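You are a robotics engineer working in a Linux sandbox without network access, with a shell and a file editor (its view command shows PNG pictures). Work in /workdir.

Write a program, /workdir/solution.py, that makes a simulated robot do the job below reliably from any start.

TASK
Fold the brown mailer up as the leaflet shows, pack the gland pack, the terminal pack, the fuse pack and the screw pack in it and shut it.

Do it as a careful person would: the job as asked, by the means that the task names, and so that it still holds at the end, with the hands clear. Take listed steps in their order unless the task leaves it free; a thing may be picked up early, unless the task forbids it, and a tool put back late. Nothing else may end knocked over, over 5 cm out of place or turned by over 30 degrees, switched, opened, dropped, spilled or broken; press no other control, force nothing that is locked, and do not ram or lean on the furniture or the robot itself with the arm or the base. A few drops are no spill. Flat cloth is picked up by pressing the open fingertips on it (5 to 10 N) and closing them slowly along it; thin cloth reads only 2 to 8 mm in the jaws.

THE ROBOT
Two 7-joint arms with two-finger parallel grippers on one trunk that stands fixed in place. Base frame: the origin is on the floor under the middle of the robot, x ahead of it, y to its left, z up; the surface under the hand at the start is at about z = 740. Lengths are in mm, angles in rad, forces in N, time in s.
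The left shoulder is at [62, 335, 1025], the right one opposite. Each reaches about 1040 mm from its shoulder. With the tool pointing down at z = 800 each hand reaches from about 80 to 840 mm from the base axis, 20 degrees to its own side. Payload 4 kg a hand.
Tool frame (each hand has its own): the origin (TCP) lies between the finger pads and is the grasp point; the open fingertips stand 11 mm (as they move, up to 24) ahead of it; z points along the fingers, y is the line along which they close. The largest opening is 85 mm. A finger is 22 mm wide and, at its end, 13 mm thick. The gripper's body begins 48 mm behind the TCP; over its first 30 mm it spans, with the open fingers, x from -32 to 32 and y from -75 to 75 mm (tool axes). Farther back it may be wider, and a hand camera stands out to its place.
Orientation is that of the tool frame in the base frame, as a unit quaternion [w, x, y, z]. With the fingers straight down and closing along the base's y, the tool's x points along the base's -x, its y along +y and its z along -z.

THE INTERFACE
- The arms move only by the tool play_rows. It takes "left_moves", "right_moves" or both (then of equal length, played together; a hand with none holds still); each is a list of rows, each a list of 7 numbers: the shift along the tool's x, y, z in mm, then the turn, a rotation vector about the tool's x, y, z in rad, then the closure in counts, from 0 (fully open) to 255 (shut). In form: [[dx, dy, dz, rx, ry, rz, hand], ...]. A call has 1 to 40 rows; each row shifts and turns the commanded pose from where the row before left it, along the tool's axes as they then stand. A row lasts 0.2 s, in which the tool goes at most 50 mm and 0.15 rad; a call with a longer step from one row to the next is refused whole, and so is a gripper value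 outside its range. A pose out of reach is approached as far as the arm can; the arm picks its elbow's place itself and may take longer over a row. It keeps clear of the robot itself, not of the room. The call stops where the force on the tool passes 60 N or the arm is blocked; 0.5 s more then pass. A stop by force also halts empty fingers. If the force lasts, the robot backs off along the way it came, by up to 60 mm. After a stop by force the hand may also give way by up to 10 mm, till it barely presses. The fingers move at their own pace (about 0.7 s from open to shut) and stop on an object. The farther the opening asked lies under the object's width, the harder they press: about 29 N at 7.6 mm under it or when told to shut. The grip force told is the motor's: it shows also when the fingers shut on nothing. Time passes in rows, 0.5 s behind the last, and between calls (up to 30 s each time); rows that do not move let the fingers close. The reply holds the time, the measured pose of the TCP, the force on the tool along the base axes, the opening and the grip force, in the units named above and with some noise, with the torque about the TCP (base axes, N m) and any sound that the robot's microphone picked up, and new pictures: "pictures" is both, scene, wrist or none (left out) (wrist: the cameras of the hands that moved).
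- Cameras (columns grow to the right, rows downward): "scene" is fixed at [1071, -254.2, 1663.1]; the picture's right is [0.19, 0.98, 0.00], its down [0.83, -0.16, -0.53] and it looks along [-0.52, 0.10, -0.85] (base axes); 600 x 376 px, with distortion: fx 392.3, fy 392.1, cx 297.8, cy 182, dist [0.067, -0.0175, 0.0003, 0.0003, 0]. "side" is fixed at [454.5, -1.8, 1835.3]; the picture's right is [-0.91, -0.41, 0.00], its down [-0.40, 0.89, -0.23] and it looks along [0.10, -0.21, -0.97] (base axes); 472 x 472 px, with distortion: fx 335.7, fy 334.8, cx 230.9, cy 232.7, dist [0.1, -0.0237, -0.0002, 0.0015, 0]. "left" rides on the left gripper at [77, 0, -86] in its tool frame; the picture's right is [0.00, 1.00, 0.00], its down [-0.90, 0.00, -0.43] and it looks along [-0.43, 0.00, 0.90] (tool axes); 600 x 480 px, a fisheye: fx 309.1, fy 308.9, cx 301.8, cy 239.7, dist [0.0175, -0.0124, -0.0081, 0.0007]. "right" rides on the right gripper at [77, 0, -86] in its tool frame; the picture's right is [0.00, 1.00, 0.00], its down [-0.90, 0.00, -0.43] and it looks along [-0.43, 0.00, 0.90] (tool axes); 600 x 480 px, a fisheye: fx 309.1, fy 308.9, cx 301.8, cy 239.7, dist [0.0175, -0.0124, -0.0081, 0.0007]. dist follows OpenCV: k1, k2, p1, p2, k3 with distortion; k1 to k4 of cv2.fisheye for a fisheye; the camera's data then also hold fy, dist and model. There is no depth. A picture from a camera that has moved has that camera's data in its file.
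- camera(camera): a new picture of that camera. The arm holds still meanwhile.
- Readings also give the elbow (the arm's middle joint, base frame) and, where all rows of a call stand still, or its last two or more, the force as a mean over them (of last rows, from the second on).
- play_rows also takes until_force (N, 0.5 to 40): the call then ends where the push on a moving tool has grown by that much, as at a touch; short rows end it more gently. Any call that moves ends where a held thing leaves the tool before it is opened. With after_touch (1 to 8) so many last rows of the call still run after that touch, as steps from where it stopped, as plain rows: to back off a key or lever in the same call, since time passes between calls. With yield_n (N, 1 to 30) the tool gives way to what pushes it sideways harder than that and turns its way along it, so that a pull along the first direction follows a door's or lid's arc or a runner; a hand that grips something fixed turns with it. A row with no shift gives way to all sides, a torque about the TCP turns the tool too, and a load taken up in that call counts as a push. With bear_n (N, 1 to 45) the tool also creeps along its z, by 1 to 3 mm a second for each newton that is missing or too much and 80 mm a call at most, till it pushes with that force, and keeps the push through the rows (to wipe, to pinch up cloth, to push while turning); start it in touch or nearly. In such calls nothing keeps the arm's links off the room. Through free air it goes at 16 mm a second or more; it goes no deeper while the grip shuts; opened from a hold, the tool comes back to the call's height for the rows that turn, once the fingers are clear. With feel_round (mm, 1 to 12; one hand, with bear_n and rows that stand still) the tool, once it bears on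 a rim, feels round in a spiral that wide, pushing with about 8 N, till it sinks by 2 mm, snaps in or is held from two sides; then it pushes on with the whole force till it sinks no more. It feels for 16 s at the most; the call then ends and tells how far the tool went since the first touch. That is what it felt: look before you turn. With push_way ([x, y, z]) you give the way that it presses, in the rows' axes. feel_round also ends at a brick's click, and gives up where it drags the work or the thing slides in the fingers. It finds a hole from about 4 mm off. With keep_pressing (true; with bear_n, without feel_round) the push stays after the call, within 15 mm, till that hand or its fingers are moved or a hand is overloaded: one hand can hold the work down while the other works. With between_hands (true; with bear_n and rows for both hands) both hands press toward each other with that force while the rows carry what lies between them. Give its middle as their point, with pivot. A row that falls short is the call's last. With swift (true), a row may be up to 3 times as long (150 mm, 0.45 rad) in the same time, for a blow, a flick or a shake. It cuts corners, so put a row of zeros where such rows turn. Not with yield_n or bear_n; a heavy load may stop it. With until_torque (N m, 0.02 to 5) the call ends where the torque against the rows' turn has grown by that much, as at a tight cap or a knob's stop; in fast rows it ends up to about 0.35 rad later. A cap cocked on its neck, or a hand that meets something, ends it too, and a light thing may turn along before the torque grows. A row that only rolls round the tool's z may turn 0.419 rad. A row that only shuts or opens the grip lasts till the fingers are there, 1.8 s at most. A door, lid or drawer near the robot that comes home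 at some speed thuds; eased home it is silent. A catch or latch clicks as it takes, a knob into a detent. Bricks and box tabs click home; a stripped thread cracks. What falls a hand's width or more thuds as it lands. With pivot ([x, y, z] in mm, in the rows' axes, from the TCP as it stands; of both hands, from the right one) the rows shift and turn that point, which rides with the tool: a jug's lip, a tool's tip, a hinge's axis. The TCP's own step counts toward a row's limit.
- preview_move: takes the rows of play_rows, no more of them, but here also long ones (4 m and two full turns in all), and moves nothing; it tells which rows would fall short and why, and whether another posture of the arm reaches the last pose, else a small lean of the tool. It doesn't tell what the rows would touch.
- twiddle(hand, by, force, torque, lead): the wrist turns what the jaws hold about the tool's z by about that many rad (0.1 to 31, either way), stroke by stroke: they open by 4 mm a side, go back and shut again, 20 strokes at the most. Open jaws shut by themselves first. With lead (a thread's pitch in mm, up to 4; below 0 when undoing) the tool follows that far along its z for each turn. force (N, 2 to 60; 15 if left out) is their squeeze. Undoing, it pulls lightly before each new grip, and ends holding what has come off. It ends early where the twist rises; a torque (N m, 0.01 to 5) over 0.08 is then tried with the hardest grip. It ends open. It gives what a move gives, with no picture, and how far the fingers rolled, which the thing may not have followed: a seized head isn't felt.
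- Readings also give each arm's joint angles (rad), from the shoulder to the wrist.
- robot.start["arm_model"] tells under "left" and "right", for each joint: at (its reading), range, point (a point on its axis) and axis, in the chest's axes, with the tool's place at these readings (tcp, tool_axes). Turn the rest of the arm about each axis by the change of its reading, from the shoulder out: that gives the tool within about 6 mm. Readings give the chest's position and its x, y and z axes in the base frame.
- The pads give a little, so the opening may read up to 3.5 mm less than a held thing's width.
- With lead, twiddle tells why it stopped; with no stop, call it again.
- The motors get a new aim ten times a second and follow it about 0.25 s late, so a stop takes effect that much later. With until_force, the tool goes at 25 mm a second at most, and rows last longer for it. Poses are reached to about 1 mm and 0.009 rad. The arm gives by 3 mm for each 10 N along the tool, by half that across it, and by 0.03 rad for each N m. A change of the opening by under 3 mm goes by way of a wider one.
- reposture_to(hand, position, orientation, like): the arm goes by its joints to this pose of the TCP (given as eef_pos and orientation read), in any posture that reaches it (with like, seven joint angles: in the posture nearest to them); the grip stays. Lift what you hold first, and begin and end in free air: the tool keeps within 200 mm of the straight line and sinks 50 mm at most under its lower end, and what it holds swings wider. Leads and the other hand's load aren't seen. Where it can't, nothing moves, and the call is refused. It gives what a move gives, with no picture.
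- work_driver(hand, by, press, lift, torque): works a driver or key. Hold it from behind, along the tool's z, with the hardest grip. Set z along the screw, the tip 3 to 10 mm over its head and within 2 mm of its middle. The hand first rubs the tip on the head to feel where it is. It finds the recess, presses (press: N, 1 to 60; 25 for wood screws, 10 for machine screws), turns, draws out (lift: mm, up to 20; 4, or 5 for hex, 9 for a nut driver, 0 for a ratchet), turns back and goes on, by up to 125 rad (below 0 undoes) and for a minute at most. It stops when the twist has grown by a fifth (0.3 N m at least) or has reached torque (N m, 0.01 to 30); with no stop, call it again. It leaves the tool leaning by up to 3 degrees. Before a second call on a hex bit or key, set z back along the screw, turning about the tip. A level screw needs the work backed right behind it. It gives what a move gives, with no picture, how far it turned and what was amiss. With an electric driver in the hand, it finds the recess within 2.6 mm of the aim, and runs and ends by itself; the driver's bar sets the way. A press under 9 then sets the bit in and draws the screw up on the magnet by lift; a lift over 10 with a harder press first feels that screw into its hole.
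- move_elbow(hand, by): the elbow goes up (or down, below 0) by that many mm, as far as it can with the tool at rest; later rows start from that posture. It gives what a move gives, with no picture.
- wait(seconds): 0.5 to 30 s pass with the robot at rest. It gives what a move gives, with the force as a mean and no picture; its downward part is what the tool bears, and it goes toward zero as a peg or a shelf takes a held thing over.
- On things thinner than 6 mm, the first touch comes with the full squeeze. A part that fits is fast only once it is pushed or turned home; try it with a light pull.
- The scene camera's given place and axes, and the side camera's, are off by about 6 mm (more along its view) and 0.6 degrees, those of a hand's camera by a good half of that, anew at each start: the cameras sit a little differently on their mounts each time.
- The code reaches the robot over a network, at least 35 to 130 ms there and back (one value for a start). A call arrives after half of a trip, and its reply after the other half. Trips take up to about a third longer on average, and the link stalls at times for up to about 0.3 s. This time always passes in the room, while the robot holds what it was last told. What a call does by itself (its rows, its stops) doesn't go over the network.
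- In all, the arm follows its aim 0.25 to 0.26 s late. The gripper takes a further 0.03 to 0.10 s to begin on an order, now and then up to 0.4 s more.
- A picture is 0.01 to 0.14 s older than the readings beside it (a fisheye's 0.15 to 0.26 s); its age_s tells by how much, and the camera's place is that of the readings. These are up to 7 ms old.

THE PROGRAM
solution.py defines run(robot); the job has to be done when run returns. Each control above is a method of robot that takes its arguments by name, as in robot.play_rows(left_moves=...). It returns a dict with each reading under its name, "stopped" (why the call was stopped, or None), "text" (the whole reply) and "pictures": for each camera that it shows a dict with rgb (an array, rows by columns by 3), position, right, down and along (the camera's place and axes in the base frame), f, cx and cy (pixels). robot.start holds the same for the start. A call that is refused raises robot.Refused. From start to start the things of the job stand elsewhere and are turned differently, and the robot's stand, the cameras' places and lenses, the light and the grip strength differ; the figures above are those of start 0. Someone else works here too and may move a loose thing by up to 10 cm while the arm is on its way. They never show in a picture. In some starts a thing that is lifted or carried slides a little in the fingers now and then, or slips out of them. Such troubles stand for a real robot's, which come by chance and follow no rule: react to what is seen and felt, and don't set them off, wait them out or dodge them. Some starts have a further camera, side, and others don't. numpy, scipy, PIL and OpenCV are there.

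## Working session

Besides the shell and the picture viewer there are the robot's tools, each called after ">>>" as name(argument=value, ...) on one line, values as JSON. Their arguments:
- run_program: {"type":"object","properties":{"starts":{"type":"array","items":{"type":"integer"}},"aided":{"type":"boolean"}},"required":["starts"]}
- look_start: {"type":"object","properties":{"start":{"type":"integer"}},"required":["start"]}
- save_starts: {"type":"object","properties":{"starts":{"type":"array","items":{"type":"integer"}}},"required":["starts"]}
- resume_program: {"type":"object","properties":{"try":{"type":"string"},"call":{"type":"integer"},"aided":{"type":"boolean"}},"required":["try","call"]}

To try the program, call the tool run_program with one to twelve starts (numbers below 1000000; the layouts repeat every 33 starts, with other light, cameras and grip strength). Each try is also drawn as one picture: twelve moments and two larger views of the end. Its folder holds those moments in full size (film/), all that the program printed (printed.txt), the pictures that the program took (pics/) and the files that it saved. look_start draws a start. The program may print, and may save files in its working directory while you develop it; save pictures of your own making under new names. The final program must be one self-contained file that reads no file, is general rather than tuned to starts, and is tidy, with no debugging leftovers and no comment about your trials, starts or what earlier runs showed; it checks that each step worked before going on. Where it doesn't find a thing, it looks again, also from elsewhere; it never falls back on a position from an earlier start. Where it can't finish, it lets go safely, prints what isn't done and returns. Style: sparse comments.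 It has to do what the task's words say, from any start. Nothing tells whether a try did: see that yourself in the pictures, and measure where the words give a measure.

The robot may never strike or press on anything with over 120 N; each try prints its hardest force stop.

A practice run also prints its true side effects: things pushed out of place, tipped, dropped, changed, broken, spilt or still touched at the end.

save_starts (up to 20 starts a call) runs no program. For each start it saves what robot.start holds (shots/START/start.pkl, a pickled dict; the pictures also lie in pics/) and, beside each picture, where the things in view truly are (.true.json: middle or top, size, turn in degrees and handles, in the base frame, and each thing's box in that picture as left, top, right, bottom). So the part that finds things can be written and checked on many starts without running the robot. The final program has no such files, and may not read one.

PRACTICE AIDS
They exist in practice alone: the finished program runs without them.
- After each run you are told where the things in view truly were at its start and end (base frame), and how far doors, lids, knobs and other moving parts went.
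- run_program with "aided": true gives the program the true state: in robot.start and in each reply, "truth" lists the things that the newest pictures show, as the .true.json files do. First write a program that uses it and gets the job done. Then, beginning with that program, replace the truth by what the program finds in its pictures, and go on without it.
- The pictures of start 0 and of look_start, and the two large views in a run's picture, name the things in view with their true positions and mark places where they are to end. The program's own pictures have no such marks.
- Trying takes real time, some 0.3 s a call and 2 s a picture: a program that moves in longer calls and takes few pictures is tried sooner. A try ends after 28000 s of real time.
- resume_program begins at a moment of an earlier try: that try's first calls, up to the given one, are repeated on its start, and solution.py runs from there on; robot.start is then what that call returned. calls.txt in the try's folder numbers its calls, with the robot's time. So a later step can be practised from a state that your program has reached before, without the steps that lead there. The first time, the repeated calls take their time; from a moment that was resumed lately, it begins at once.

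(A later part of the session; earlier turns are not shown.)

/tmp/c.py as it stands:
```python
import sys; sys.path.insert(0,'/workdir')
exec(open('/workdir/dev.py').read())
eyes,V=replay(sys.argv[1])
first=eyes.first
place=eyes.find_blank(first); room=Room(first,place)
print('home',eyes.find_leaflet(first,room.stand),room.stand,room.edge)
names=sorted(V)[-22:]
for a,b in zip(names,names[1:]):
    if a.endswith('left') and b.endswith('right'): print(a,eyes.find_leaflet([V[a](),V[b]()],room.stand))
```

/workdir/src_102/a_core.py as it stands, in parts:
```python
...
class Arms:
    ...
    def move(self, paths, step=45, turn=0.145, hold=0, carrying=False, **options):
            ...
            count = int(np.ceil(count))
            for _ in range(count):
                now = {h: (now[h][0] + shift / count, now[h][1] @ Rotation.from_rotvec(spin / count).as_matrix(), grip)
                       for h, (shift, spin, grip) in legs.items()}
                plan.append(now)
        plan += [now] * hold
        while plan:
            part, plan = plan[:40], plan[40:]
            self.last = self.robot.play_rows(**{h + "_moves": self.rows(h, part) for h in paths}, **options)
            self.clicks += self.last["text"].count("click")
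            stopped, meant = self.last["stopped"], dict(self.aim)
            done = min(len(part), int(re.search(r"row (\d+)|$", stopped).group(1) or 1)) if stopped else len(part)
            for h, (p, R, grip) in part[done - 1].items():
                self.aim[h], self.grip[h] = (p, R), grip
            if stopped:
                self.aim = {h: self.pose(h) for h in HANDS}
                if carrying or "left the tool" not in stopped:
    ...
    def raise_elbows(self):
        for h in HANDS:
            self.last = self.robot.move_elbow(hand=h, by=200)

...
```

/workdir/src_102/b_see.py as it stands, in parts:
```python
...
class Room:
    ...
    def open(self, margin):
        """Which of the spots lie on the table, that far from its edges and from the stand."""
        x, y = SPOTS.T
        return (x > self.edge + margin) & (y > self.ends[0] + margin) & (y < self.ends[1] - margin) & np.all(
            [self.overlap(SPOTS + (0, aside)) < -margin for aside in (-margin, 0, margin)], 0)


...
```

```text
truly, at the end (base frame, mm): brown mailer middle [467.0, 3.0, 741.0], turned 87.0 degrees; brown mailer right wall top middle [472.0, 103.0, 805.0], turned to 89.0 degrees (shut 90.0, open 0.0); brown mailer left wall top middle [462.0, -97.0, 804.0], turned to 92.2 degrees (shut 90.0, open 0.0); brown mailer right outer wall middle [472.0, 107.0, 773.0], turned to 89.6 degrees (shut 90.0, open 0.0); brown mailer right lid wing middle [467.0, 96.0, 781.0], turned to 89.0 degrees (shut 90.0, open 0.0); brown mailer right inner wall middle [472.0, 100.0, 774.0], turned to 90.4 degrees (shut 90.0, open 0.0); brown mailer left outer wall middle [462.0, -100.0, 773.0], turned to 89.6 degrees (shut 90.0, open 0.0); brown mailer left lid wing middle [458.0, -89.0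, 781.0], turned to 89.0 degrees (shut 90.0, open 0.0); brown mailer left inner wall middle [462.0, -93.0, 773.0], turned to 87.1 degrees (shut 90.0, open 0.0); brown mailer lid middle [461.0, 4.0, 804.0], turned to 93.9 degrees (shut 90.0, open 0.0); brown mailer back wall middle [401.0, 7.0, 773.0], turned to 86.2 degrees (shut 90.0, open 0.0); brown mailer tuck flap middle [525.0, 0.0, 776.0], turned to 85.4 degrees (shut 90.0, open 0.0); brown mailer front wall middle [530.0, 0.0, 773.0], turned to 91.2 degrees (shut 90.0, open 0.0)
truly, parts that move: brown mailer left front ear turns from 90 (shut) to 0 (open) degrees: -0 at the start, -27.9 to 160.3 on the way, 89.5 at the end; brown mailer front wall turns from 90 (shut) to 0 (open) degrees: 0 at the start, 0 to 147.1 on the way, 91.2 at the end; brown mailer left lid wing turns from 90 (shut) to 0 (open) degrees: 0 at the start, -0.2 to 95.7 on the way, 89 at the end; brown mailer tuck flap turns from 90 (shut) to 0 (open) degrees: -0 at the start, -0 to 119.3 on the way, 85.4 at the end; brown mailer lid turns from 90 (shut) to 0 (open) degrees: 0 at the start, -0.5 to 93.9 on the way, 93.9 at the end; brown mailer left outer wall turns from 90 (shut) to 0 (open) degrees: 0 at the start, -0.1 to 90.4 on the way, 89.6 at the end; brown mailer left wall top turns from 90 (shut) to 0 (open) degrees: 0 at the start, -0.4 to 98.5 on the way, 92.2 at the end; brown mailer left back ear turns from 90 (shut) to 0 (open) degrees: 0 at the start, -37.2 to 154.5 on the way, 89.6 at the end
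The mailer is folded, packed and shut.

start 1066: the program ran to its end; ended at 757 s after 425 calls; force stops 0; side effects: none; picture: runs/105_start1066/film.png
truly, at the start (base frame, mm): brown mailer middle [531.0, 24.0, 741.0], turned -125.0 degrees; gland pack middle [375.0, 332.0, 751.0], turned -137.0 degrees; brown mailer inside top [535.0, 21.0, 743.0], turned -125.0 degrees; terminal pack middle [415.0, -233.0, 750.0], turned 164.0 degrees; fuse pack middle [391.0, 203.0, 749.0], turned 92.0 degrees; screw pack middle [544.0, -428.0, 749.0], turned 12.0 degrees; brown mailer right back ear middle [536.0, -136.0, 741.0], turned to 0.0 degrees (shut 90.0, open 0.0); brown mailer right inner wall middle [416.0, -145.0, 741.0], turned to 0.0 degrees (shut 90.0, open 0.0); brown mailer right wall top middle [435.0, -116.0, 741.0], turned to 0.0 degrees (shut 90.0, open 0.0); brown mailer left front ear middle [527.0, 183.0, 741.0], turned to -0.0 degrees (shut 90.0, open 0.0); brown mailer right lid wing middle [623.0, -180.0, 741.0], turned to 0.0 degrees (shut 90.0, open 0.0); brown mailer right outer wall middle [455.0, -88.0, 741.0], turned to 0.0 degrees (shut 90.0, open 0.0); brown mailer left wall top middle [628.0, 163.0, 741.0], turned to 0.0 degrees (shut 90.0, open 0.0); brown mailer left outer wall middle [608.0, 135.0, 741.0], turned to 0.0 degrees (shut 90.0, open 0.0); brown mailer front wall middle [453.0, 78.0, 741.0], turned to 0.0 degrees (shut 90.0, open 0.0); brown mailer left inner wall middle [647.0, 192.0, 741.0], turned to 0.0 degrees (shut 90.0, open 0.0)
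truly, at the end (base frame, mm): brown mailer right wall top middle [469.0, 101.0, 804.0], turned to 92.7 degrees (shut 90.0, open 0.0); brown mailer left wall top middle [467.0, -99.0, 804.0], turned to 93.4 degrees (shut 90.0, open 0.0); brown mailer right outer wall middle [469.0, 104.0, 773.0], turned to 89.6 degrees (shut 90.0, open 0.0); brown mailer left outer wall middle [467.0, -103.0, 773.0], turned to 89.6 degrees (shut 90.0, open 0.0); brown mailer right lid wing middle [464.0, 93.0, 781.0], turned to 89.0 degrees (shut 90.0, open 0.0); brown mailer left lid wing middle [463.0, -92.0, 781.0], turned to 88.9 degrees (shut 90.0, open 0.0); brown mailer right inner wall middle [469.0, 97.0, 773.0], turned to 86.6 degrees (shut 90.0, open 0.0); brown mailer left inner wall middle [467.0, -96.0, 773.0], turned to 86.1 degrees (shut 90.0, open 0.0); brown mailer right front ear middle [503.0, 101.0, 771.0], turned to 89.6 degrees (shut 90.0, open 0.0); brown mailer lid middle [462.0, 1.0, 804.0], turned to 93.8 degrees (shut 90.0, open 0.0); brown mailer back wall middle [402.0, 1.0, 773.0], turned to 86.4 degrees (shut 90.0, open 0.0); brown mailer tuck flap middle [527.0, 0.0, 776.0], turned to 85.5 degrees (shut 90.0, open 0.0); brown mailer front wall middle [531.0, 0.0, 773.0], turned to 91.0 degrees (shut 90.0, open 0.0)
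truly, parts that move: brown mailer right back ear turns from 90 (shut) to 0 (open) degrees: 0 at the start, -36.4 to 153.4 on the way, 89.5 at the end; brown mailer right inner wall turns from 90 (shut) to 0 (open) degrees: 0 at the start, 0 to 109.3 on the way, 86.6 at the end; brown mailer right wall top turns from 90 (shut) to 0 (open) degrees: 0 at the start, 0 to 98.3 on the way, 92.7 at the end; brown mailer left front ear turns from 90 (shut) to 0 (open) degrees: -0 at the start, -28.8 to 157.6 on the way, 89.5 at the end; brown mailer right lid wing turns from 90 (shut) to 0 (open) degrees: 0 at the start, -0.6 to 94.6 on the way, 89 at the end; brown mailer right outer wall turns from 90 (shut) to 0 (open) degrees: 0 at the start, 0 to 90.5 on the way, 89.6 at the end; brown mailer left wall top turns from 90 (shut) to 0 (open) degrees: 0 at the start, -0.5 to 98.4 on the way, 93.4 at the end; brown mailer left outer wall turns from 90 (shut) to 0 (open) degrees: 0 at the start, 0 to 90.5 on the way, 89.6 at the end
The mailer is folded, packed and shut.

start 1067: the program ran to its end; ended at 772 s after 426 calls; force stops 0; side effects: none; picture: runs/105_start1067/film.png
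truly, at the start (base frame, mm): brown mailer middle [353.0, -39.0, 741.0], turned -86.0 degrees; gland pack middle [514.0, 294.0, 751.0], turned -42.0 degrees; brown mailer inside top [357.0, -39.0, 743.0], turned -86.0 degrees; terminal pack middle [503.0, -305.0, 750.0], turned -57.0 degrees; fuse pack middle [317.0, 282.0, 749.0], turned 132.0 degrees; screw pack middle [300.0, -326.0, 749.0], turned 117.0 degrees; brown mailer right back ear middle [455.0, -162.0, 741.0], turned to 0.0 degrees (shut 90.0, open 0.0); brown mailer right lid wing middle [551.0, -142.0, 741.0], turned to 0.0 degrees (shut 90.0, open 0.0); brown mailer right wall top middle [364.0, -209.0, 741.0], turned to 0.0 degrees (shut 90.0, open 0.0); brown mailer right inner wall middle [366.0, -243.0, 741.0], turned to 0.0 degrees (shut 90.0, open 0.0); brown mailer right outer wall middle [361.0, -174.0, 741.0], turned to 0.0 degrees (shut 90.0, open 0.0); brown mailer back wall middle [448.0, -33.0, 741.0], turned to -0.0 degrees (shut 90.0, open 0.0); brown mailer lid middle [542.0, -27.0, 741.0], turned to -0.0 degrees (shut 90.0, open 0.0); brown mailer tuck flap middle [632.0, -21.0, 741.0], turned to -0.0 degrees (shut 90.0, open 0.0); brown mailer left back ear middle [438.0, 95.0, 741.0], turned to 0.0 degrees (shut 90.0, open 0.0); brown mailer right front ear middle [267.0, -174.0, 741.0], turned to 0.0 degrees (shut 90.0, open 0.0)
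truly, at the end (base frame, mm): brown mailer middle [399.0, 11.0, 741.0], turned 81.0 degrees; terminal pack middle [424.0, -36.0, 753.0], turned 82.0 degrees; brown mailer left wall top middle [383.0, -88.0, 804.0], turned to 92.0 degrees (shut 90.0, open 0.0); brown mailer right wall top middle [415.0, 110.0, 805.0], turned to 89.4 degrees (shut 90.0, open 0.0); brown mailer left lid wing middle [389.0, -81.0, 802.0], turned to 88.6 degrees (shut 90.0, open 0.0); brown mailer right lid wing middle [419.0, 101.0, 802.0], turned to 88.6 degrees (shut 90.0, open 0.0); brown mailer left outer wall middle [383.0, -91.0, 773.0], turned to 89.6 degrees (shut 90.0, open 0.0); brown mailer left inner wall middle [384.0, -84.0, 773.0], turned to 87.3 degrees (shut 90.0, open 0.0); brown mailer right outer wall middle [415.0, 113.0, 773.0], turned to 89.6 degrees (shut 90.0, open 0.0); brown mailer tuck flap middle [482.0, -2.0, 842.0], turned to 20.4 degrees (shut 90.0, open 0.0); brown mailer lid middle [396.0, 11.0, 824.0], turned to 70.9 degrees (shut 90.0, open 0.0); brown mailer front wall middle [462.0, 1.0, 773.0], turned to 89.9 degrees (shut 90.0, open 0.0); brown mailer back wall middle [336.0, 21.0, 773.0], turned to 91.2 degrees (shut 90.0, open 0.0); leaflet middle [836.0, -177.0, 873.0], turned -101.0 degrees
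truly, parts that move: brown mailer right back ear turns from 90 (shut) to 0 (open) degrees: 0 at the start, -34.8 to 154.4 on the way, 89.6 at the end; brown mailer right lid wing turns from 90 (shut) to 0 (open) degrees: 0 at the start, -0.2 to 94 on the way, 88.6 at the end; brown mailer right wall top turns from 90 (shut) to 0 (open) degrees: 0 at the start, 0 to 98 on the way, 89.4 at the end; brown mailer right inner wall turns from 90 (shut) to 0 (open) degrees: 0 at the start, 0 to 109 on the way, 90 at the end; brown mailer right outer wall turns from 90 (shut) to 0 (open) degrees: 0 at the start, 0 to 90.5 on the way, 89.6 at the end; brown mailer back wall turns from 90 (shut) to 0 (open) degrees: -0 at the start, -0.1 to 149.6 on the way, 91.2 at the end; brown mailer lid turns from 90 (shut) to 0 (open) degrees: -0 at the start, -0 to 88.2 on the way, 70.9 at the end; brown mailer tuck flap turns from 90 (shut) to 0 (open) degrees: -0 at the start, -0.1 to 47.9 on the way, 20.4 at the end
Stopped: the lid didn't fold. Not done: shut the lid, leave the leaflet where it stood.

start 1068: the program ran to its end; ended at 796 s after 454 calls; force stops 1, the hardest at 60 N; side effects: none; picture: runs/105_start1068/film.png
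truly, at the start (base frame, mm): brown mailer middle [388.0, 57.0, 741.0], turned -110.0 degrees; gland pack middle [621.0, 342.0, 751.0], turned -73.0 degrees; brown mailer inside top [392.0, 56.0, 743.0], turned -110.0 degrees; terminal pack middle [609.0, -407.0, 750.0], turned -72.0 degrees; fuse pack middle [446.0, 399.0, 749.0], turned 80.0 degrees; screw pack middle [591.0, -272.0, 749.0], turned 170.0 degrees; brown mailer left inner wall middle [459.0, 249.0, 741.0], turned to 0.0 degrees (shut 90.0, open 0.0); brown mailer left wall top middle [447.0, 216.0, 741.0], turned to 0.0 degrees (shut 90.0, open 0.0); brown mailer left outer wall middle [435.0, 184.0, 741.0], turned to 0.0 degrees (shut 90.0, open 0.0); brown mailer left back ear middle [521.0, 145.0, 741.0], turned to 0.0 degrees (shut 90.0, open 0.0); brown mailer right lid wing middle [527.0, -117.0, 741.0], turned to 0.0 degrees (shut 90.0, open 0.0); brown mailer right back ear middle [432.0, -96.0, 741.0], turned to 0.0 degrees (shut 90.0, open 0.0); brown mailer left front ear middle [344.0, 210.0, 741.0], turned to -0.0 degrees (shut 90.0, open 0.0); brown mailer left lid wing middle [607.0, 99.0, 741.0], turned to 0.0 degrees (shut 90.0, open 0.0); brown mailer back wall middle [478.0, 24.0, 741.0], turned to -0.0 degrees (shut 90.0, open 0.0); brown mailer lid middle [566.0, -9.0, 741.0], turned to 0.0 degrees (shut 90.0, open 0.0)
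truly, at the end (base frame, mm): brown mailer middle [467.0, -1.0, 741.0], turned 89.0 degrees; brown mailer left wall top middle [465.0, -101.0, 804.0], turned to 93.1 degrees (shut 90.0, open 0.0); brown mailer right wall top middle [468.0, 99.0, 804.0], turned to 92.3 degrees (shut 90.0, open 0.0); brown mailer left outer wall middle [465.0, -104.0, 773.0], turned to 89.6 degrees (shut 90.0, open 0.0); brown mailer right outer wall middle [468.0, 103.0, 773.0], turned to 89.6 degrees (shut 90.0, open 0.0); brown mailer left lid wing middle [461.0, -93.0, 781.0], turned to 88.6 degrees (shut 90.0, open 0.0); brown mailer right lid wing middle [463.0, 92.0, 781.0], turned to 89.0 degrees (shut 90.0, open 0.0); brown mailer left inner wall middle [465.0, -97.0, 773.0], turned to 86.6 degrees (shut 90.0, open 0.0); brown mailer right inner wall middle [468.0, 96.0, 773.0], turned to 87.1 degrees (shut 90.0, open 0.0); brown mailer right front ear middle [502.0, 99.0, 771.0], turned to 89.6 degrees (shut 90.0, open 0.0); brown mailer lid middle [461.0, -1.0, 804.0], turned to 93.9 degrees (shut 90.0, open 0.0); brown mailer back wall middle [401.0, 0.0, 773.0], turned to 86.4 degrees (shut 90.0, open 0.0); brown mailer tuck flap middle [525.0, -1.0, 776.0], turned to 85.4 degrees (shut 90.0, open 0.0); brown mailer front wall middle [530.0, -2.0, 773.0], turned to 91.2 degrees (shut 90.0, open 0.0)
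truly, parts that move: brown mailer left inner wall turns from 90 (shut) to 0 (open) degrees: 0 at the start, 0 to 108.5 on the way, 86.6 at the end; brown mailer left wall top turns from 90 (shut) to 0 (open) degrees: 0 at the start, -0.4 to 98.8 on the way, 93.1 at the end; brown mailer left outer wall turns from 90 (shut) to 0 (open) degrees: 0 at the start, -0.1 to 90.4 on the way, 89.6 at the end; brown mailer left back ear turns from 90 (shut) to 0 (open) degrees: 0 at the start, -46.1 to 152.5 on the way, 90 at the end; brown mailer right lid wing turns from 90 (shut) to 0 (open) degrees: 0 at the start, -0.3 to 94.2 on the way, 89 at the end; brown mailer right back ear turns from 90 (shut) to 0 (open) degrees: 0 at the start, -46.1 to 152.1 on the way, 89.5 at the end; brown mailer left front ear turns from 90 (shut) to 0 (open) degrees: -0 at the start, -27.9 to 159.2 on the way, 90 at the end; brown mailer left lid wing turns from 90 (shut) to 0 (open) degrees: 0 at the start, 0 to 94.3 on the way, 88.6 at the end
The mailer is folded, packed and shut.
```

```bash
cd /workdir && python3 - <<'E'
from PIL import Image
import glob
o=Image.new('RGB',(1920,900))
for r,(run,idx) in enumerate((('105_start1058',(0,9,10,11)),('105_start1062',(0,3,10,11)),('105_start1067',(8,9,10,11)))):
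    f=sorted(glob.glob(f'/workdir/runs/{run}/film/*')); print([f[i][-12:] for i in idx])
    for c,i in enumerate(idx): o.paste(Image.open(f[i]).convert('RGB').resize((480,300)),(480*c,300*r))
o.save('/workdir/v/b.png')
E
(timeout 60 python3 /tmp/c.py 105_start1058 > /tmp/o1 2>&1 & timeout 60 python3 /tmp/c.py 105_start1062 > /tmp/o2 2>&1; wait); cat /tmp/o1 /tmp/o2; tail -48 runs/105_start1067/calls.txt | awk '{print $2,$4}' | tr '\n' ' ' | sed 's/play_rows/p/g;s/camera/C/g;s/move_elbow/E/g;s/wait/w/g'; ls runs/105_start1067/pics/*.png | tail -14 | xargs -n1 basename | tr '\n' ' '; sed -n '/def wings/,$p' src/c_fold.py; sed -n '/def drag/,/^$/p' src/c_fold.py
```

```text
['lm/00_0s.png', '/09_738s.png', '/10_966s.png', '11_1082s.png']
['lm/00_0s.png', '/03_144s.png', '/10_765s.png', '/11_886s.png']
['/08_587s.png', '/09_652s.png', '/10_710s.png', '/11_772s.png']
home [801.4  84.    0. ] 790 250
518_left [939.1   42.75 -22.2 ]
527_left [937.    41.25 -21.7 ]
539_left [938.5  45.  -22. ]
548_left [941.5  43.5 -23. ]
558_left [945.4  45.  -24. ]
567_left [945.4  45.  -22.8]
576_left [954.4  45.  -25. ]
586_left [954.1  46.5 -24.5]
595_left [1027.6   642.75  -42.2 ]
603_left [1039.6  645.   -42. ]
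612_left [1051.   646.5  -38.2]
home [889.6  52.5   1. ] 880 340
431_left [940.9  60.   18.7]
483_left [943.   61.5  20. ]
490_left [943.    63.75  20.2 ]
498_left [982.6   92.25  12.2 ]
507_left [1007.5   90.     8.7]
515_left [1022.5   97.5    3.8]
696.5 C 696.6 C 696.8 C 700.2 p 702.4 p 704.3 p 705.5 p 706.5 p 709.5 p 709.6 C 709.8 C 709.9 C 710.0 C 714.7 p 716.7 p 718.7 p 720.5 p 723.4 p 725.6 p 729.2 w 731.8 p 736.1 p 737.1 p 738.7 p 740.5 p 742.3 p 744.3 p 745.6 p 747.8 p 749.4 p 750.6 p 752.4 p 754.6 p 754.8 C 754.9 C 755.0 C 755.2 C 758.7 p 760.9 p 762.8 p 764.0 p 766.2 p 768.4 p 768.6 C 768.7 C 768.8 C 769.0 C 771.6 p 424_scene.png 425_side.png 432_left.png 433_right.png 434_scene.png 435_side.png 457_left.png 458_right.png 459_scene.png 460_side.png 467_left.png 468_right.png 469_scene.png 470_side.png     def wings(self):
        self.both(lambda s: [self.on_wing(s, 0, 0, 70) + (counts(45),)])
        self.both(lambda s: [self.on_wing(s, 0, 0)], step=25)
        self.pinch({s: self.on_wing(s, 0, 0) for s in SIDES}); self.show("grip")
        self.centre[:2] = 470, 0
        self.both(lambda s: [self.on_wing(s, 0, 0)], step=12); self.show("drawn")
        self.both(lambda s: [self.on_wing(s, a, 0) for a in range(7, 96, 8)], hold=1); self.show("folded")
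        self.both(lambda s: [self.on_wing(s, 95, a) for a in np.linspace(0, SWING, 9)[1:]] + [self.on_wing(s, 88, SWING)]); self.show("swung")

    def free_wing(self, s):
        self.go(s, self.on_wing(s, 88, SWING) + (counts(14),), hold=3); self.show("let go")
        self.go(s, self.on_wing(s, 88, SWING, shift=(0, -40, 6), upright=11), step=15)
        self.go(s, self.on_wing(s, 88, SWING, shift=(100, -40, 25), upright=25)); self.show("aside")

    def on_lid(self, s, shut, off=0):
        c, n = cs(shut)
        return self.pose(s, (55, 66 - 105 * n + (1.5 + off) * c, 64.3 + 105 * c + (1.5 + off) * n), lean=12, of=(11, 0, TIP)) + (SHUT,)

    def on_side(self, s, z=66, force=0):
        return self.pose(s, (99.5, 0, z), az=OUT, lean=25, of=(-11, 0, OPEN_TIP), push=(0, 0, -force)) + (OPEN,)

    def lower_lid(self, s):
        self.free_wing(s)
        self.go(s, self.pose(s, (190, 30, 185), lean=12) + (SHUT,), self.on_lid(s, SWING, 40), self.on_lid(s, SWING, 8))
        self.go(s, self.on_lid(s, SWING, -2), step=5, hold=1); self.show("on lid")
        self.free_wing(-s)
        self.go(-s, self.pose(-s, (190, 0, 110), az=OUT, lean=25) + (OPEN,), self.on_side(-s, 85), self.on_side(-s, 70))
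        self.go(-s, self.on_side(-s, force=36), step=5, hold=1); self.show("held")
        self.go(s, *[self.on_lid(s, a) for a in range(SWING + 6, 90, 6)], hold=1); self.show("down")
        self.go(s, *[self.on_lid(s, a) for a in range(82, 30, -8)], self.on_lid(s, 34, 30)); self.show("up")

    def at_tuck(self, s, v, z, push=None, lean=12):
        return self.pose(s, (-20, v, z), lean=lean, toward=FRONT, of=(-11, 0, TIP), push=push)

    def tuck(self, s):
        def face(shut, fold, force=0, r=45):
            (c, n), (c2, n2) = cs(shut), cs(shut + fold)
            off = np.interp(shut + fold, (45, 102), (11, 1.5))
            return self.at_tuck(s, 66 - 124.7 * n - r * n2 + off * c2, 64.3 + 124.7 * c + r * c2 + off * n2, (0, -force * c2, -force * n2))

        def edge(v, z, force=4.5, overlap=14, lean=12):
            return self.at_tuck(s, v - 1.5 + np.tan(np.radians(lean)) * overlap, z - overlap, (0, force, 0), lean)

        self.go(s, self.at_tuck(s, 0, 225) + (SHUT,), face(40, 0))
        self.go(s, *[face(a, 0) for a in range(45, 88, 7)]); self.show("down")
        self.go(s, *[face(87, a, 4) for a in (12, 24, 34, 42, 50)], step=8); self.show("50")
        self.go(s, face(87, 50, 3, 57), edge(-97, 29, 3, 6), edge(-97, 29), step=6); self.show("edge")
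        self.go(s, edge(-90, 42), edge(-82, 62), edge(-77, 88), step=7); self.show("up")
        self.go(s, edge(-55, 88, lean=17), edge(-28, 86, 3.5, lean=22), step=7); self.show("over")
        self.arms.wait(3); self.show("dwell")
        self.go(s, edge(-38, 91, 2, lean=17), edge(-55, 92, 1, lean=13), edge(-75, 92, 0, lean=10), edge(-100, 97, 0, lean=5), step=9); self.show("free")

    def tuck_in(self, s):
        def at(v, z, lean=25, force=0):
            return self.pose(s, (-20, v, z), az=OUT, lean=lean, toward=FRONT, of=(0, 25, tip(50)), push=(0, force, 0)) + (counts(50),)

        self.go(s, self.at_tuck(s, -100, 150, lean=0), self.at_tuck(s, -45, 180, lean=0), at(-66, 172, 0), at(-68, 145, 17))
        self.go(s, at(-62, 122), step=14); self.show("near")
        self.go(s, at(-43, 102, force=2), step=6); self.show("face")
        self.go(s, at(-47, 88, force=2), at(-51, 74, force=2), step=5); self.show("in")
        self.go(s, at(-54, 71, 8, 2), turn=0.06, hold=1); self.show("deep")
        self.go(s, at(-66, 72, 8), at(-66, 130, 0), step=12); self.show("off")

    def press_lid(self, s):
        def at(v, z, force=0):
            return self.pose(s, (-10, v, z), az=OUT, push=(0, 0, -force)) + (SHUT,)

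        self.go(s, at(-40, 130), hold=2)
        self.go(s, at(-42, 92), at(-44, 70), step=9); self.show("near")
        self.go(s, at(-44, 66.5, 2), step=4, hold=4); self.show("pressed")
        self.go(s, at(-44, 70), at(-44, 130)); self.show("off")
        self.go(-s, self.on_side(-s), self.on_side(-s, 110)); self.show("end")
    def drag(self, s, y):
        """Slides the mailer sideways by its front wall."""
        self.go(s, self.on_front(s, 110) + (counts(45),))
        self.go(s, self.on_front(s, 42), step=25)
        self.pinch({s: self.on_front(s, 42)})
        self.centre[1] = y
        self.go(s, self.on_front(s, 42), step=12, hold=1); self.show("dragged")
        self.go(s, self.on_front(s, 42) + (counts(35),), hold=2)
        self.go(s, self.on_front(s, 110))
```

View /workdir/v/b.png

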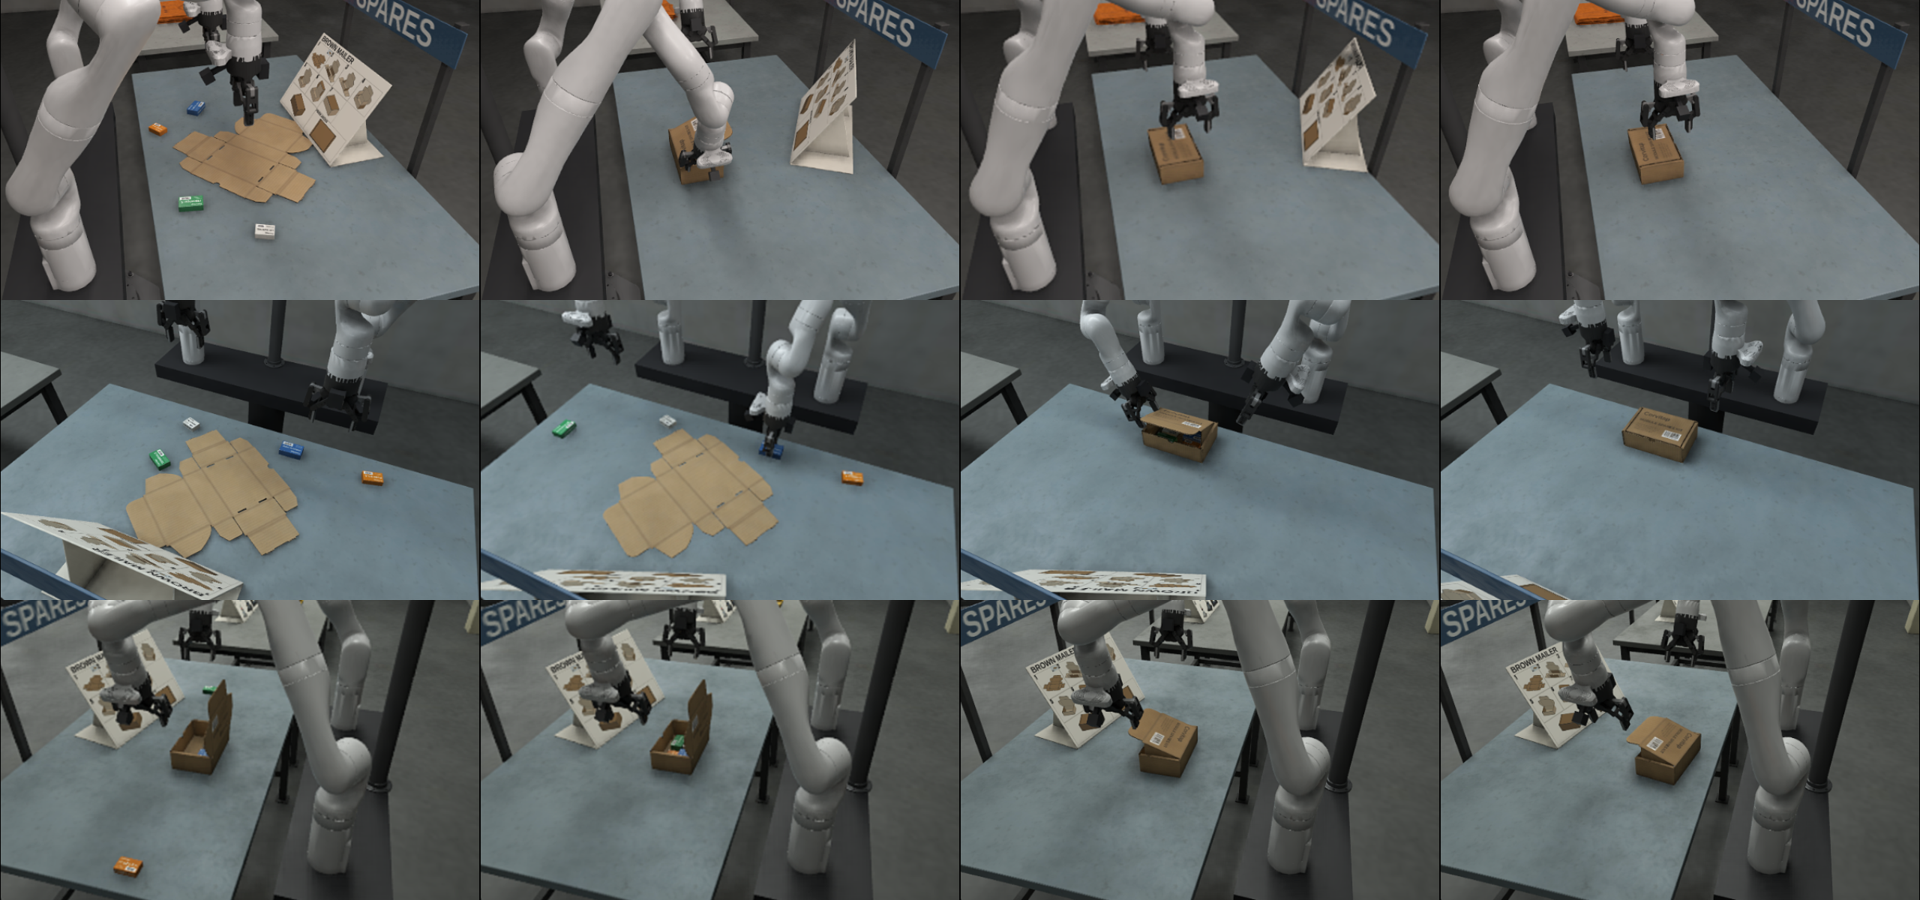

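```bash
cd /workdir && grep -n "def return_leaflet" -A48 src/e_job.py && grep -n "def square_leaflet" -A40 src/e_job.py && grep -n "def shut" -A75 src/e_job.py && grep -n "def lower_lid" -A40 src/e_job.py
```

```text
526:    def return_leaflet(self):
527-        if not self.leaflet_moved:
528-            return
529-        for tries_left in range(13, -1, -1):
530-            if self.leaflet_back(20 if tries_left else 40):
531-                return self.rest(*SIDES)
532-            ends = {HAND[s]: pointing(s, self.leaflet, 235, -22) for s in SIDES}; log("REACH", *["%.0f" % np.linalg.norm(p - 310 * R[:, 2] - SHOULDER[h]) for h, (p, R, _) in ends.items()])
533-            reached = all(np.linalg.norm(p - 310 * R[:, 2] - SHOULDER[h]) < 738 for h, (p, R, _) in ends.items())
534-            if not tries_left or not reached and abs(self.leaflet[2]) < 6:
535-                raise Trouble("the leaflet isn't where it stood")
536-            self.attempt(self.carry_leaflet if reached else self.square_leaflet)
537-
538-    def steps(self):
539-        return [("free the sheet", self.free_sheet),
540-                ("lay the sheet before the robot", self.bring_home),
541-                ("raise the front wall", self.raise_front),
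542-                ("raise the back wall", self.raise_back),
543-                ("fold the left ears in", lambda: self.fold_ears(1)),
544-                ("fold the right ears in", lambda: self.fold_ears(-1)),
545-                ("lock the right side wall", lambda: self.roll_side(-1)),
546-                ("lock the left side wall", lambda: self.roll_side(1)),
547-                ("put the packs in", self.fill),
548-                ("fold the wings", self.fold_wings),
549-                ("shut the lid", self.shut),
550-                ("leave the leaflet where it stood", self.return_leaflet)]
551-
552-
553-def run(robot):
554-    job = Job(robot)
555-    steps = job.steps()
556-    for i, (_, step) in enumerate(steps):
557-        try:
558-            step()
559-        except (Trouble, Lost, robot.Refused) as trouble:
560-            print(f"Stopped: {trouble}. Not done: {', '.join(name for name, _ in steps[i:])}.")
561-            with suppress(robot.Refused):
562-                job.let_go()
563-            return
564-    print("The mailer is folded, packed and shut.")
500:    def square_leaflet(self):
501-        """Turns the leaflet toward the robot, by a light push on its nearer end."""
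502-        s, (*foot, yaw) = np.sign(self.leaflet[2]), self.leaflet
503-        pushed = np.r_[foot + rz(yaw)[:2, 0] * min(55, 2.5 * abs(yaw)), yaw]
504-        self.rest(*SIDES)
505-        self.arms.go(HAND[s], pointing(s, self.leaflet, 165, 90), hold=2)
506-        self.arms.go(HAND[s], pointing(s, self.leaflet, 165, 20), pointing(s, pushed, 165, 0), step=8, until_force=6)
507-        self.arms.go(HAND[s], pointing(s, self.leaflet, 165, 90))
508-
509-    def carry_leaflet(self):
510-        """Slides the leaflet back between two fingers, one at each of its sides."""
511-        def through(*stops, **options):
512-            self.arms.move({HAND[s]: [pointing(s, place, 223 + gap, back - 22) for place, gap, back in stops] for s in SIDES}, **options); self.folder.show("leaflet")
513-
514-        self.rest(*SIDES)
515-        through((self.leaflet, 25, 110), hold=2)
516-        through((self.leaflet, 25, 0), step=12, until_force=6)
517-        through((self.leaflet, -8, 0), step=6, hold=1)
518-        through(*[(place, -8, 0) for place in np.linspace(self.leaflet, self.leaflet_home, 5)], step=10, hold=1, until_force=12)
519-        through((self.leaflet_home, 25, 0), (self.leaflet_home, 25, 110), step=15)
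520-
521-    def leaflet_back(self, slack):
522-        self.leaflet = self.eyes.find_leaflet(self.overview([85]), self.room.stand); log("LEAFLET", I(self.leaflet), I(self.leaflet_home), 't%.0f' % self.arms.last['time_s'])
523-        off = self.leaflet_home - self.leaflet
524-        return np.hypot(*off[:2]) < slack and abs(off[2]) < 0.4 * slack
525-
526-    def return_leaflet(self):
527-        if not self.leaflet_moved:
528-            return
529-        for tries_left in range(13, -1, -1):
530-            if self.leaflet_back(20 if tries_left else 40):
531-                return self.rest(*SIDES)
532-            ends = {HAND[s]: pointing(s, self.leaflet, 235, -22) for s in SIDES}; log("REACH", *["%.0f" % np.linalg.norm(p - 310 * R[:, 2] - SHOULDER[h]) for h, (p, R, _) in ends.items()])
533-            reached = all(np.linalg.norm(p - 310 * R[:, 2] - SHOULDER[h]) < 738 for h, (p, R, _) in ends.items())
534-            if not tries_left or not reached and abs(self.leaflet[2]) < 6:
535-                raise Trouble("the leaflet isn't where it stood")
536-            self.attempt(self.carry_leaflet if reached else self.square_leaflet)
537-
538-    def steps(self):
539-        return [("free the sheet", self.free_sheet),
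540-                ("lay the sheet before the robot", self.bring_home),
489:    def shut(self):
490-        def act():
491-            if self.seen["lid"] < 80:
492-                f.tuck(1)
493-                f.tuck_in(1)
494-            f.press_lid(1)
495-
496-        f = self.folder
497-        self.fold("lid", act, {"back": 86, "lid": 93, "tuck": 86}, {"lid": 8, "tuck": 20})
498-        self.rest(*SIDES)
499-
500-    def square_leaflet(self):
501-        """Turns the leaflet toward the robot, by a light push on its nearer end."""
502-        s, (*foot, yaw) = np.sign(self.leaflet[2]), self.leaflet
503-        pushed = np.r_[foot + rz(yaw)[:2, 0] * min(55, 2.5 * abs(yaw)), yaw]
504-        self.rest(*SIDES)
505-        self.arms.go(HAND[s], pointing(s, self.leaflet, 165, 90), hold=2)
506-        self.arms.go(HAND[s], pointing(s, self.leaflet, 165, 20), pointing(s, pushed, 165, 0), step=8, until_force=6)
507-        self.arms.go(HAND[s], pointing(s, self.leaflet, 165, 90))
508-
509-    def carry_leaflet(self):
510-        """Slides the leaflet back between two fingers, one at each of its sides."""
511-        def through(*stops, **options):
512-            self.arms.move({HAND[s]: [pointing(s, place, 223 + gap, back - 22) for place, gap, back in stops] for s in SIDES}, **options); self.folder.show("leaflet")
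513-
514-        self.rest(*SIDES)
515-        through((self.leaflet, 25, 110), hold=2)
516-        through((self.leaflet, 25, 0), step=12, until_force=6)
517-        through((self.leaflet, -8, 0), step=6, hold=1)
518-        through(*[(place, -8, 0) for place in np.linspace(self.leaflet, self.leaflet_home, 5)], step=10, hold=1, until_force=12)
519-        through((self.leaflet_home, 25, 0), (self.leaflet_home, 25, 110), step=15)
520-
521-    def leaflet_back(self, slack):
522-        self.leaflet = self.eyes.find_leaflet(self.overview([85]), self.room.stand); log("LEAFLET", I(self.leaflet), I(self.leaflet_home), 't%.0f' % self.arms.last['time_s'])
523-        off = self.leaflet_home - self.leaflet
524-        return np.hypot(*off[:2]) < slack and abs(off[2]) < 0.4 * slack
525-
526-    def return_leaflet(self):
527-        if not self.leaflet_moved:
528-            return
529-        for tries_left in range(13, -1, -1):
530-            if self.leaflet_back(20 if tries_left else 40):
531-                return self.rest(*SIDES)
532-            ends = {HAND[s]: pointing(s, self.leaflet, 235, -22) for s in SIDES}; log("REACH", *["%.0f" % np.linalg.norm(p - 310 * R[:, 2] - SHOULDER[h]) for h, (p, R, _) in ends.items()])
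533-            reached = all(np.linalg.norm(p - 310 * R[:, 2] - SHOULDER[h]) < 738 for h, (p, R, _) in ends.items())
534-            if not tries_left or not reached and abs(self.leaflet[2]) < 6:
535-                raise Trouble("the leaflet isn't where it stood")
536-            self.attempt(self.carry_leaflet if reached else self.square_leaflet)
537-
538-    def steps(self):
539-        return [("free the sheet", self.free_sheet),
540-                ("lay the sheet before the robot", self.bring_home),
541-                ("raise the front wall", self.raise_front),
542-                ("raise the back wall", self.raise_back),
543-                ("fold the left ears in", lambda: self.fold_ears(1)),
544-                ("fold the right ears in", lambda: self.fold_ears(-1)),
545-                ("lock the right side wall", lambda: self.roll_side(-1)),
546-                ("lock the left side wall", lambda: self.roll_side(1)),
547-                ("put the packs in", self.fill),
548-                ("fold the wings", self.fold_wings),
549-                ("shut the lid", self.shut),
550-                ("leave the leaflet where it stood", self.return_leaflet)]
551-
552-
553-def run(robot):
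554-    job = Job(robot)
555-    steps = job.steps()
556-    for i, (_, step) in enumerate(steps):
557-        try:
558-            step()
559-        except (Trouble, Lost, robot.Refused) as trouble:
560-            print(f"Stopped: {trouble}. Not done: {', '.join(name for name, _ in steps[i:])}.")
561-            with suppress(robot.Refused):
562-                job.let_go()
563-            return
564-    print("The mailer is folded, packed and shut.")
```

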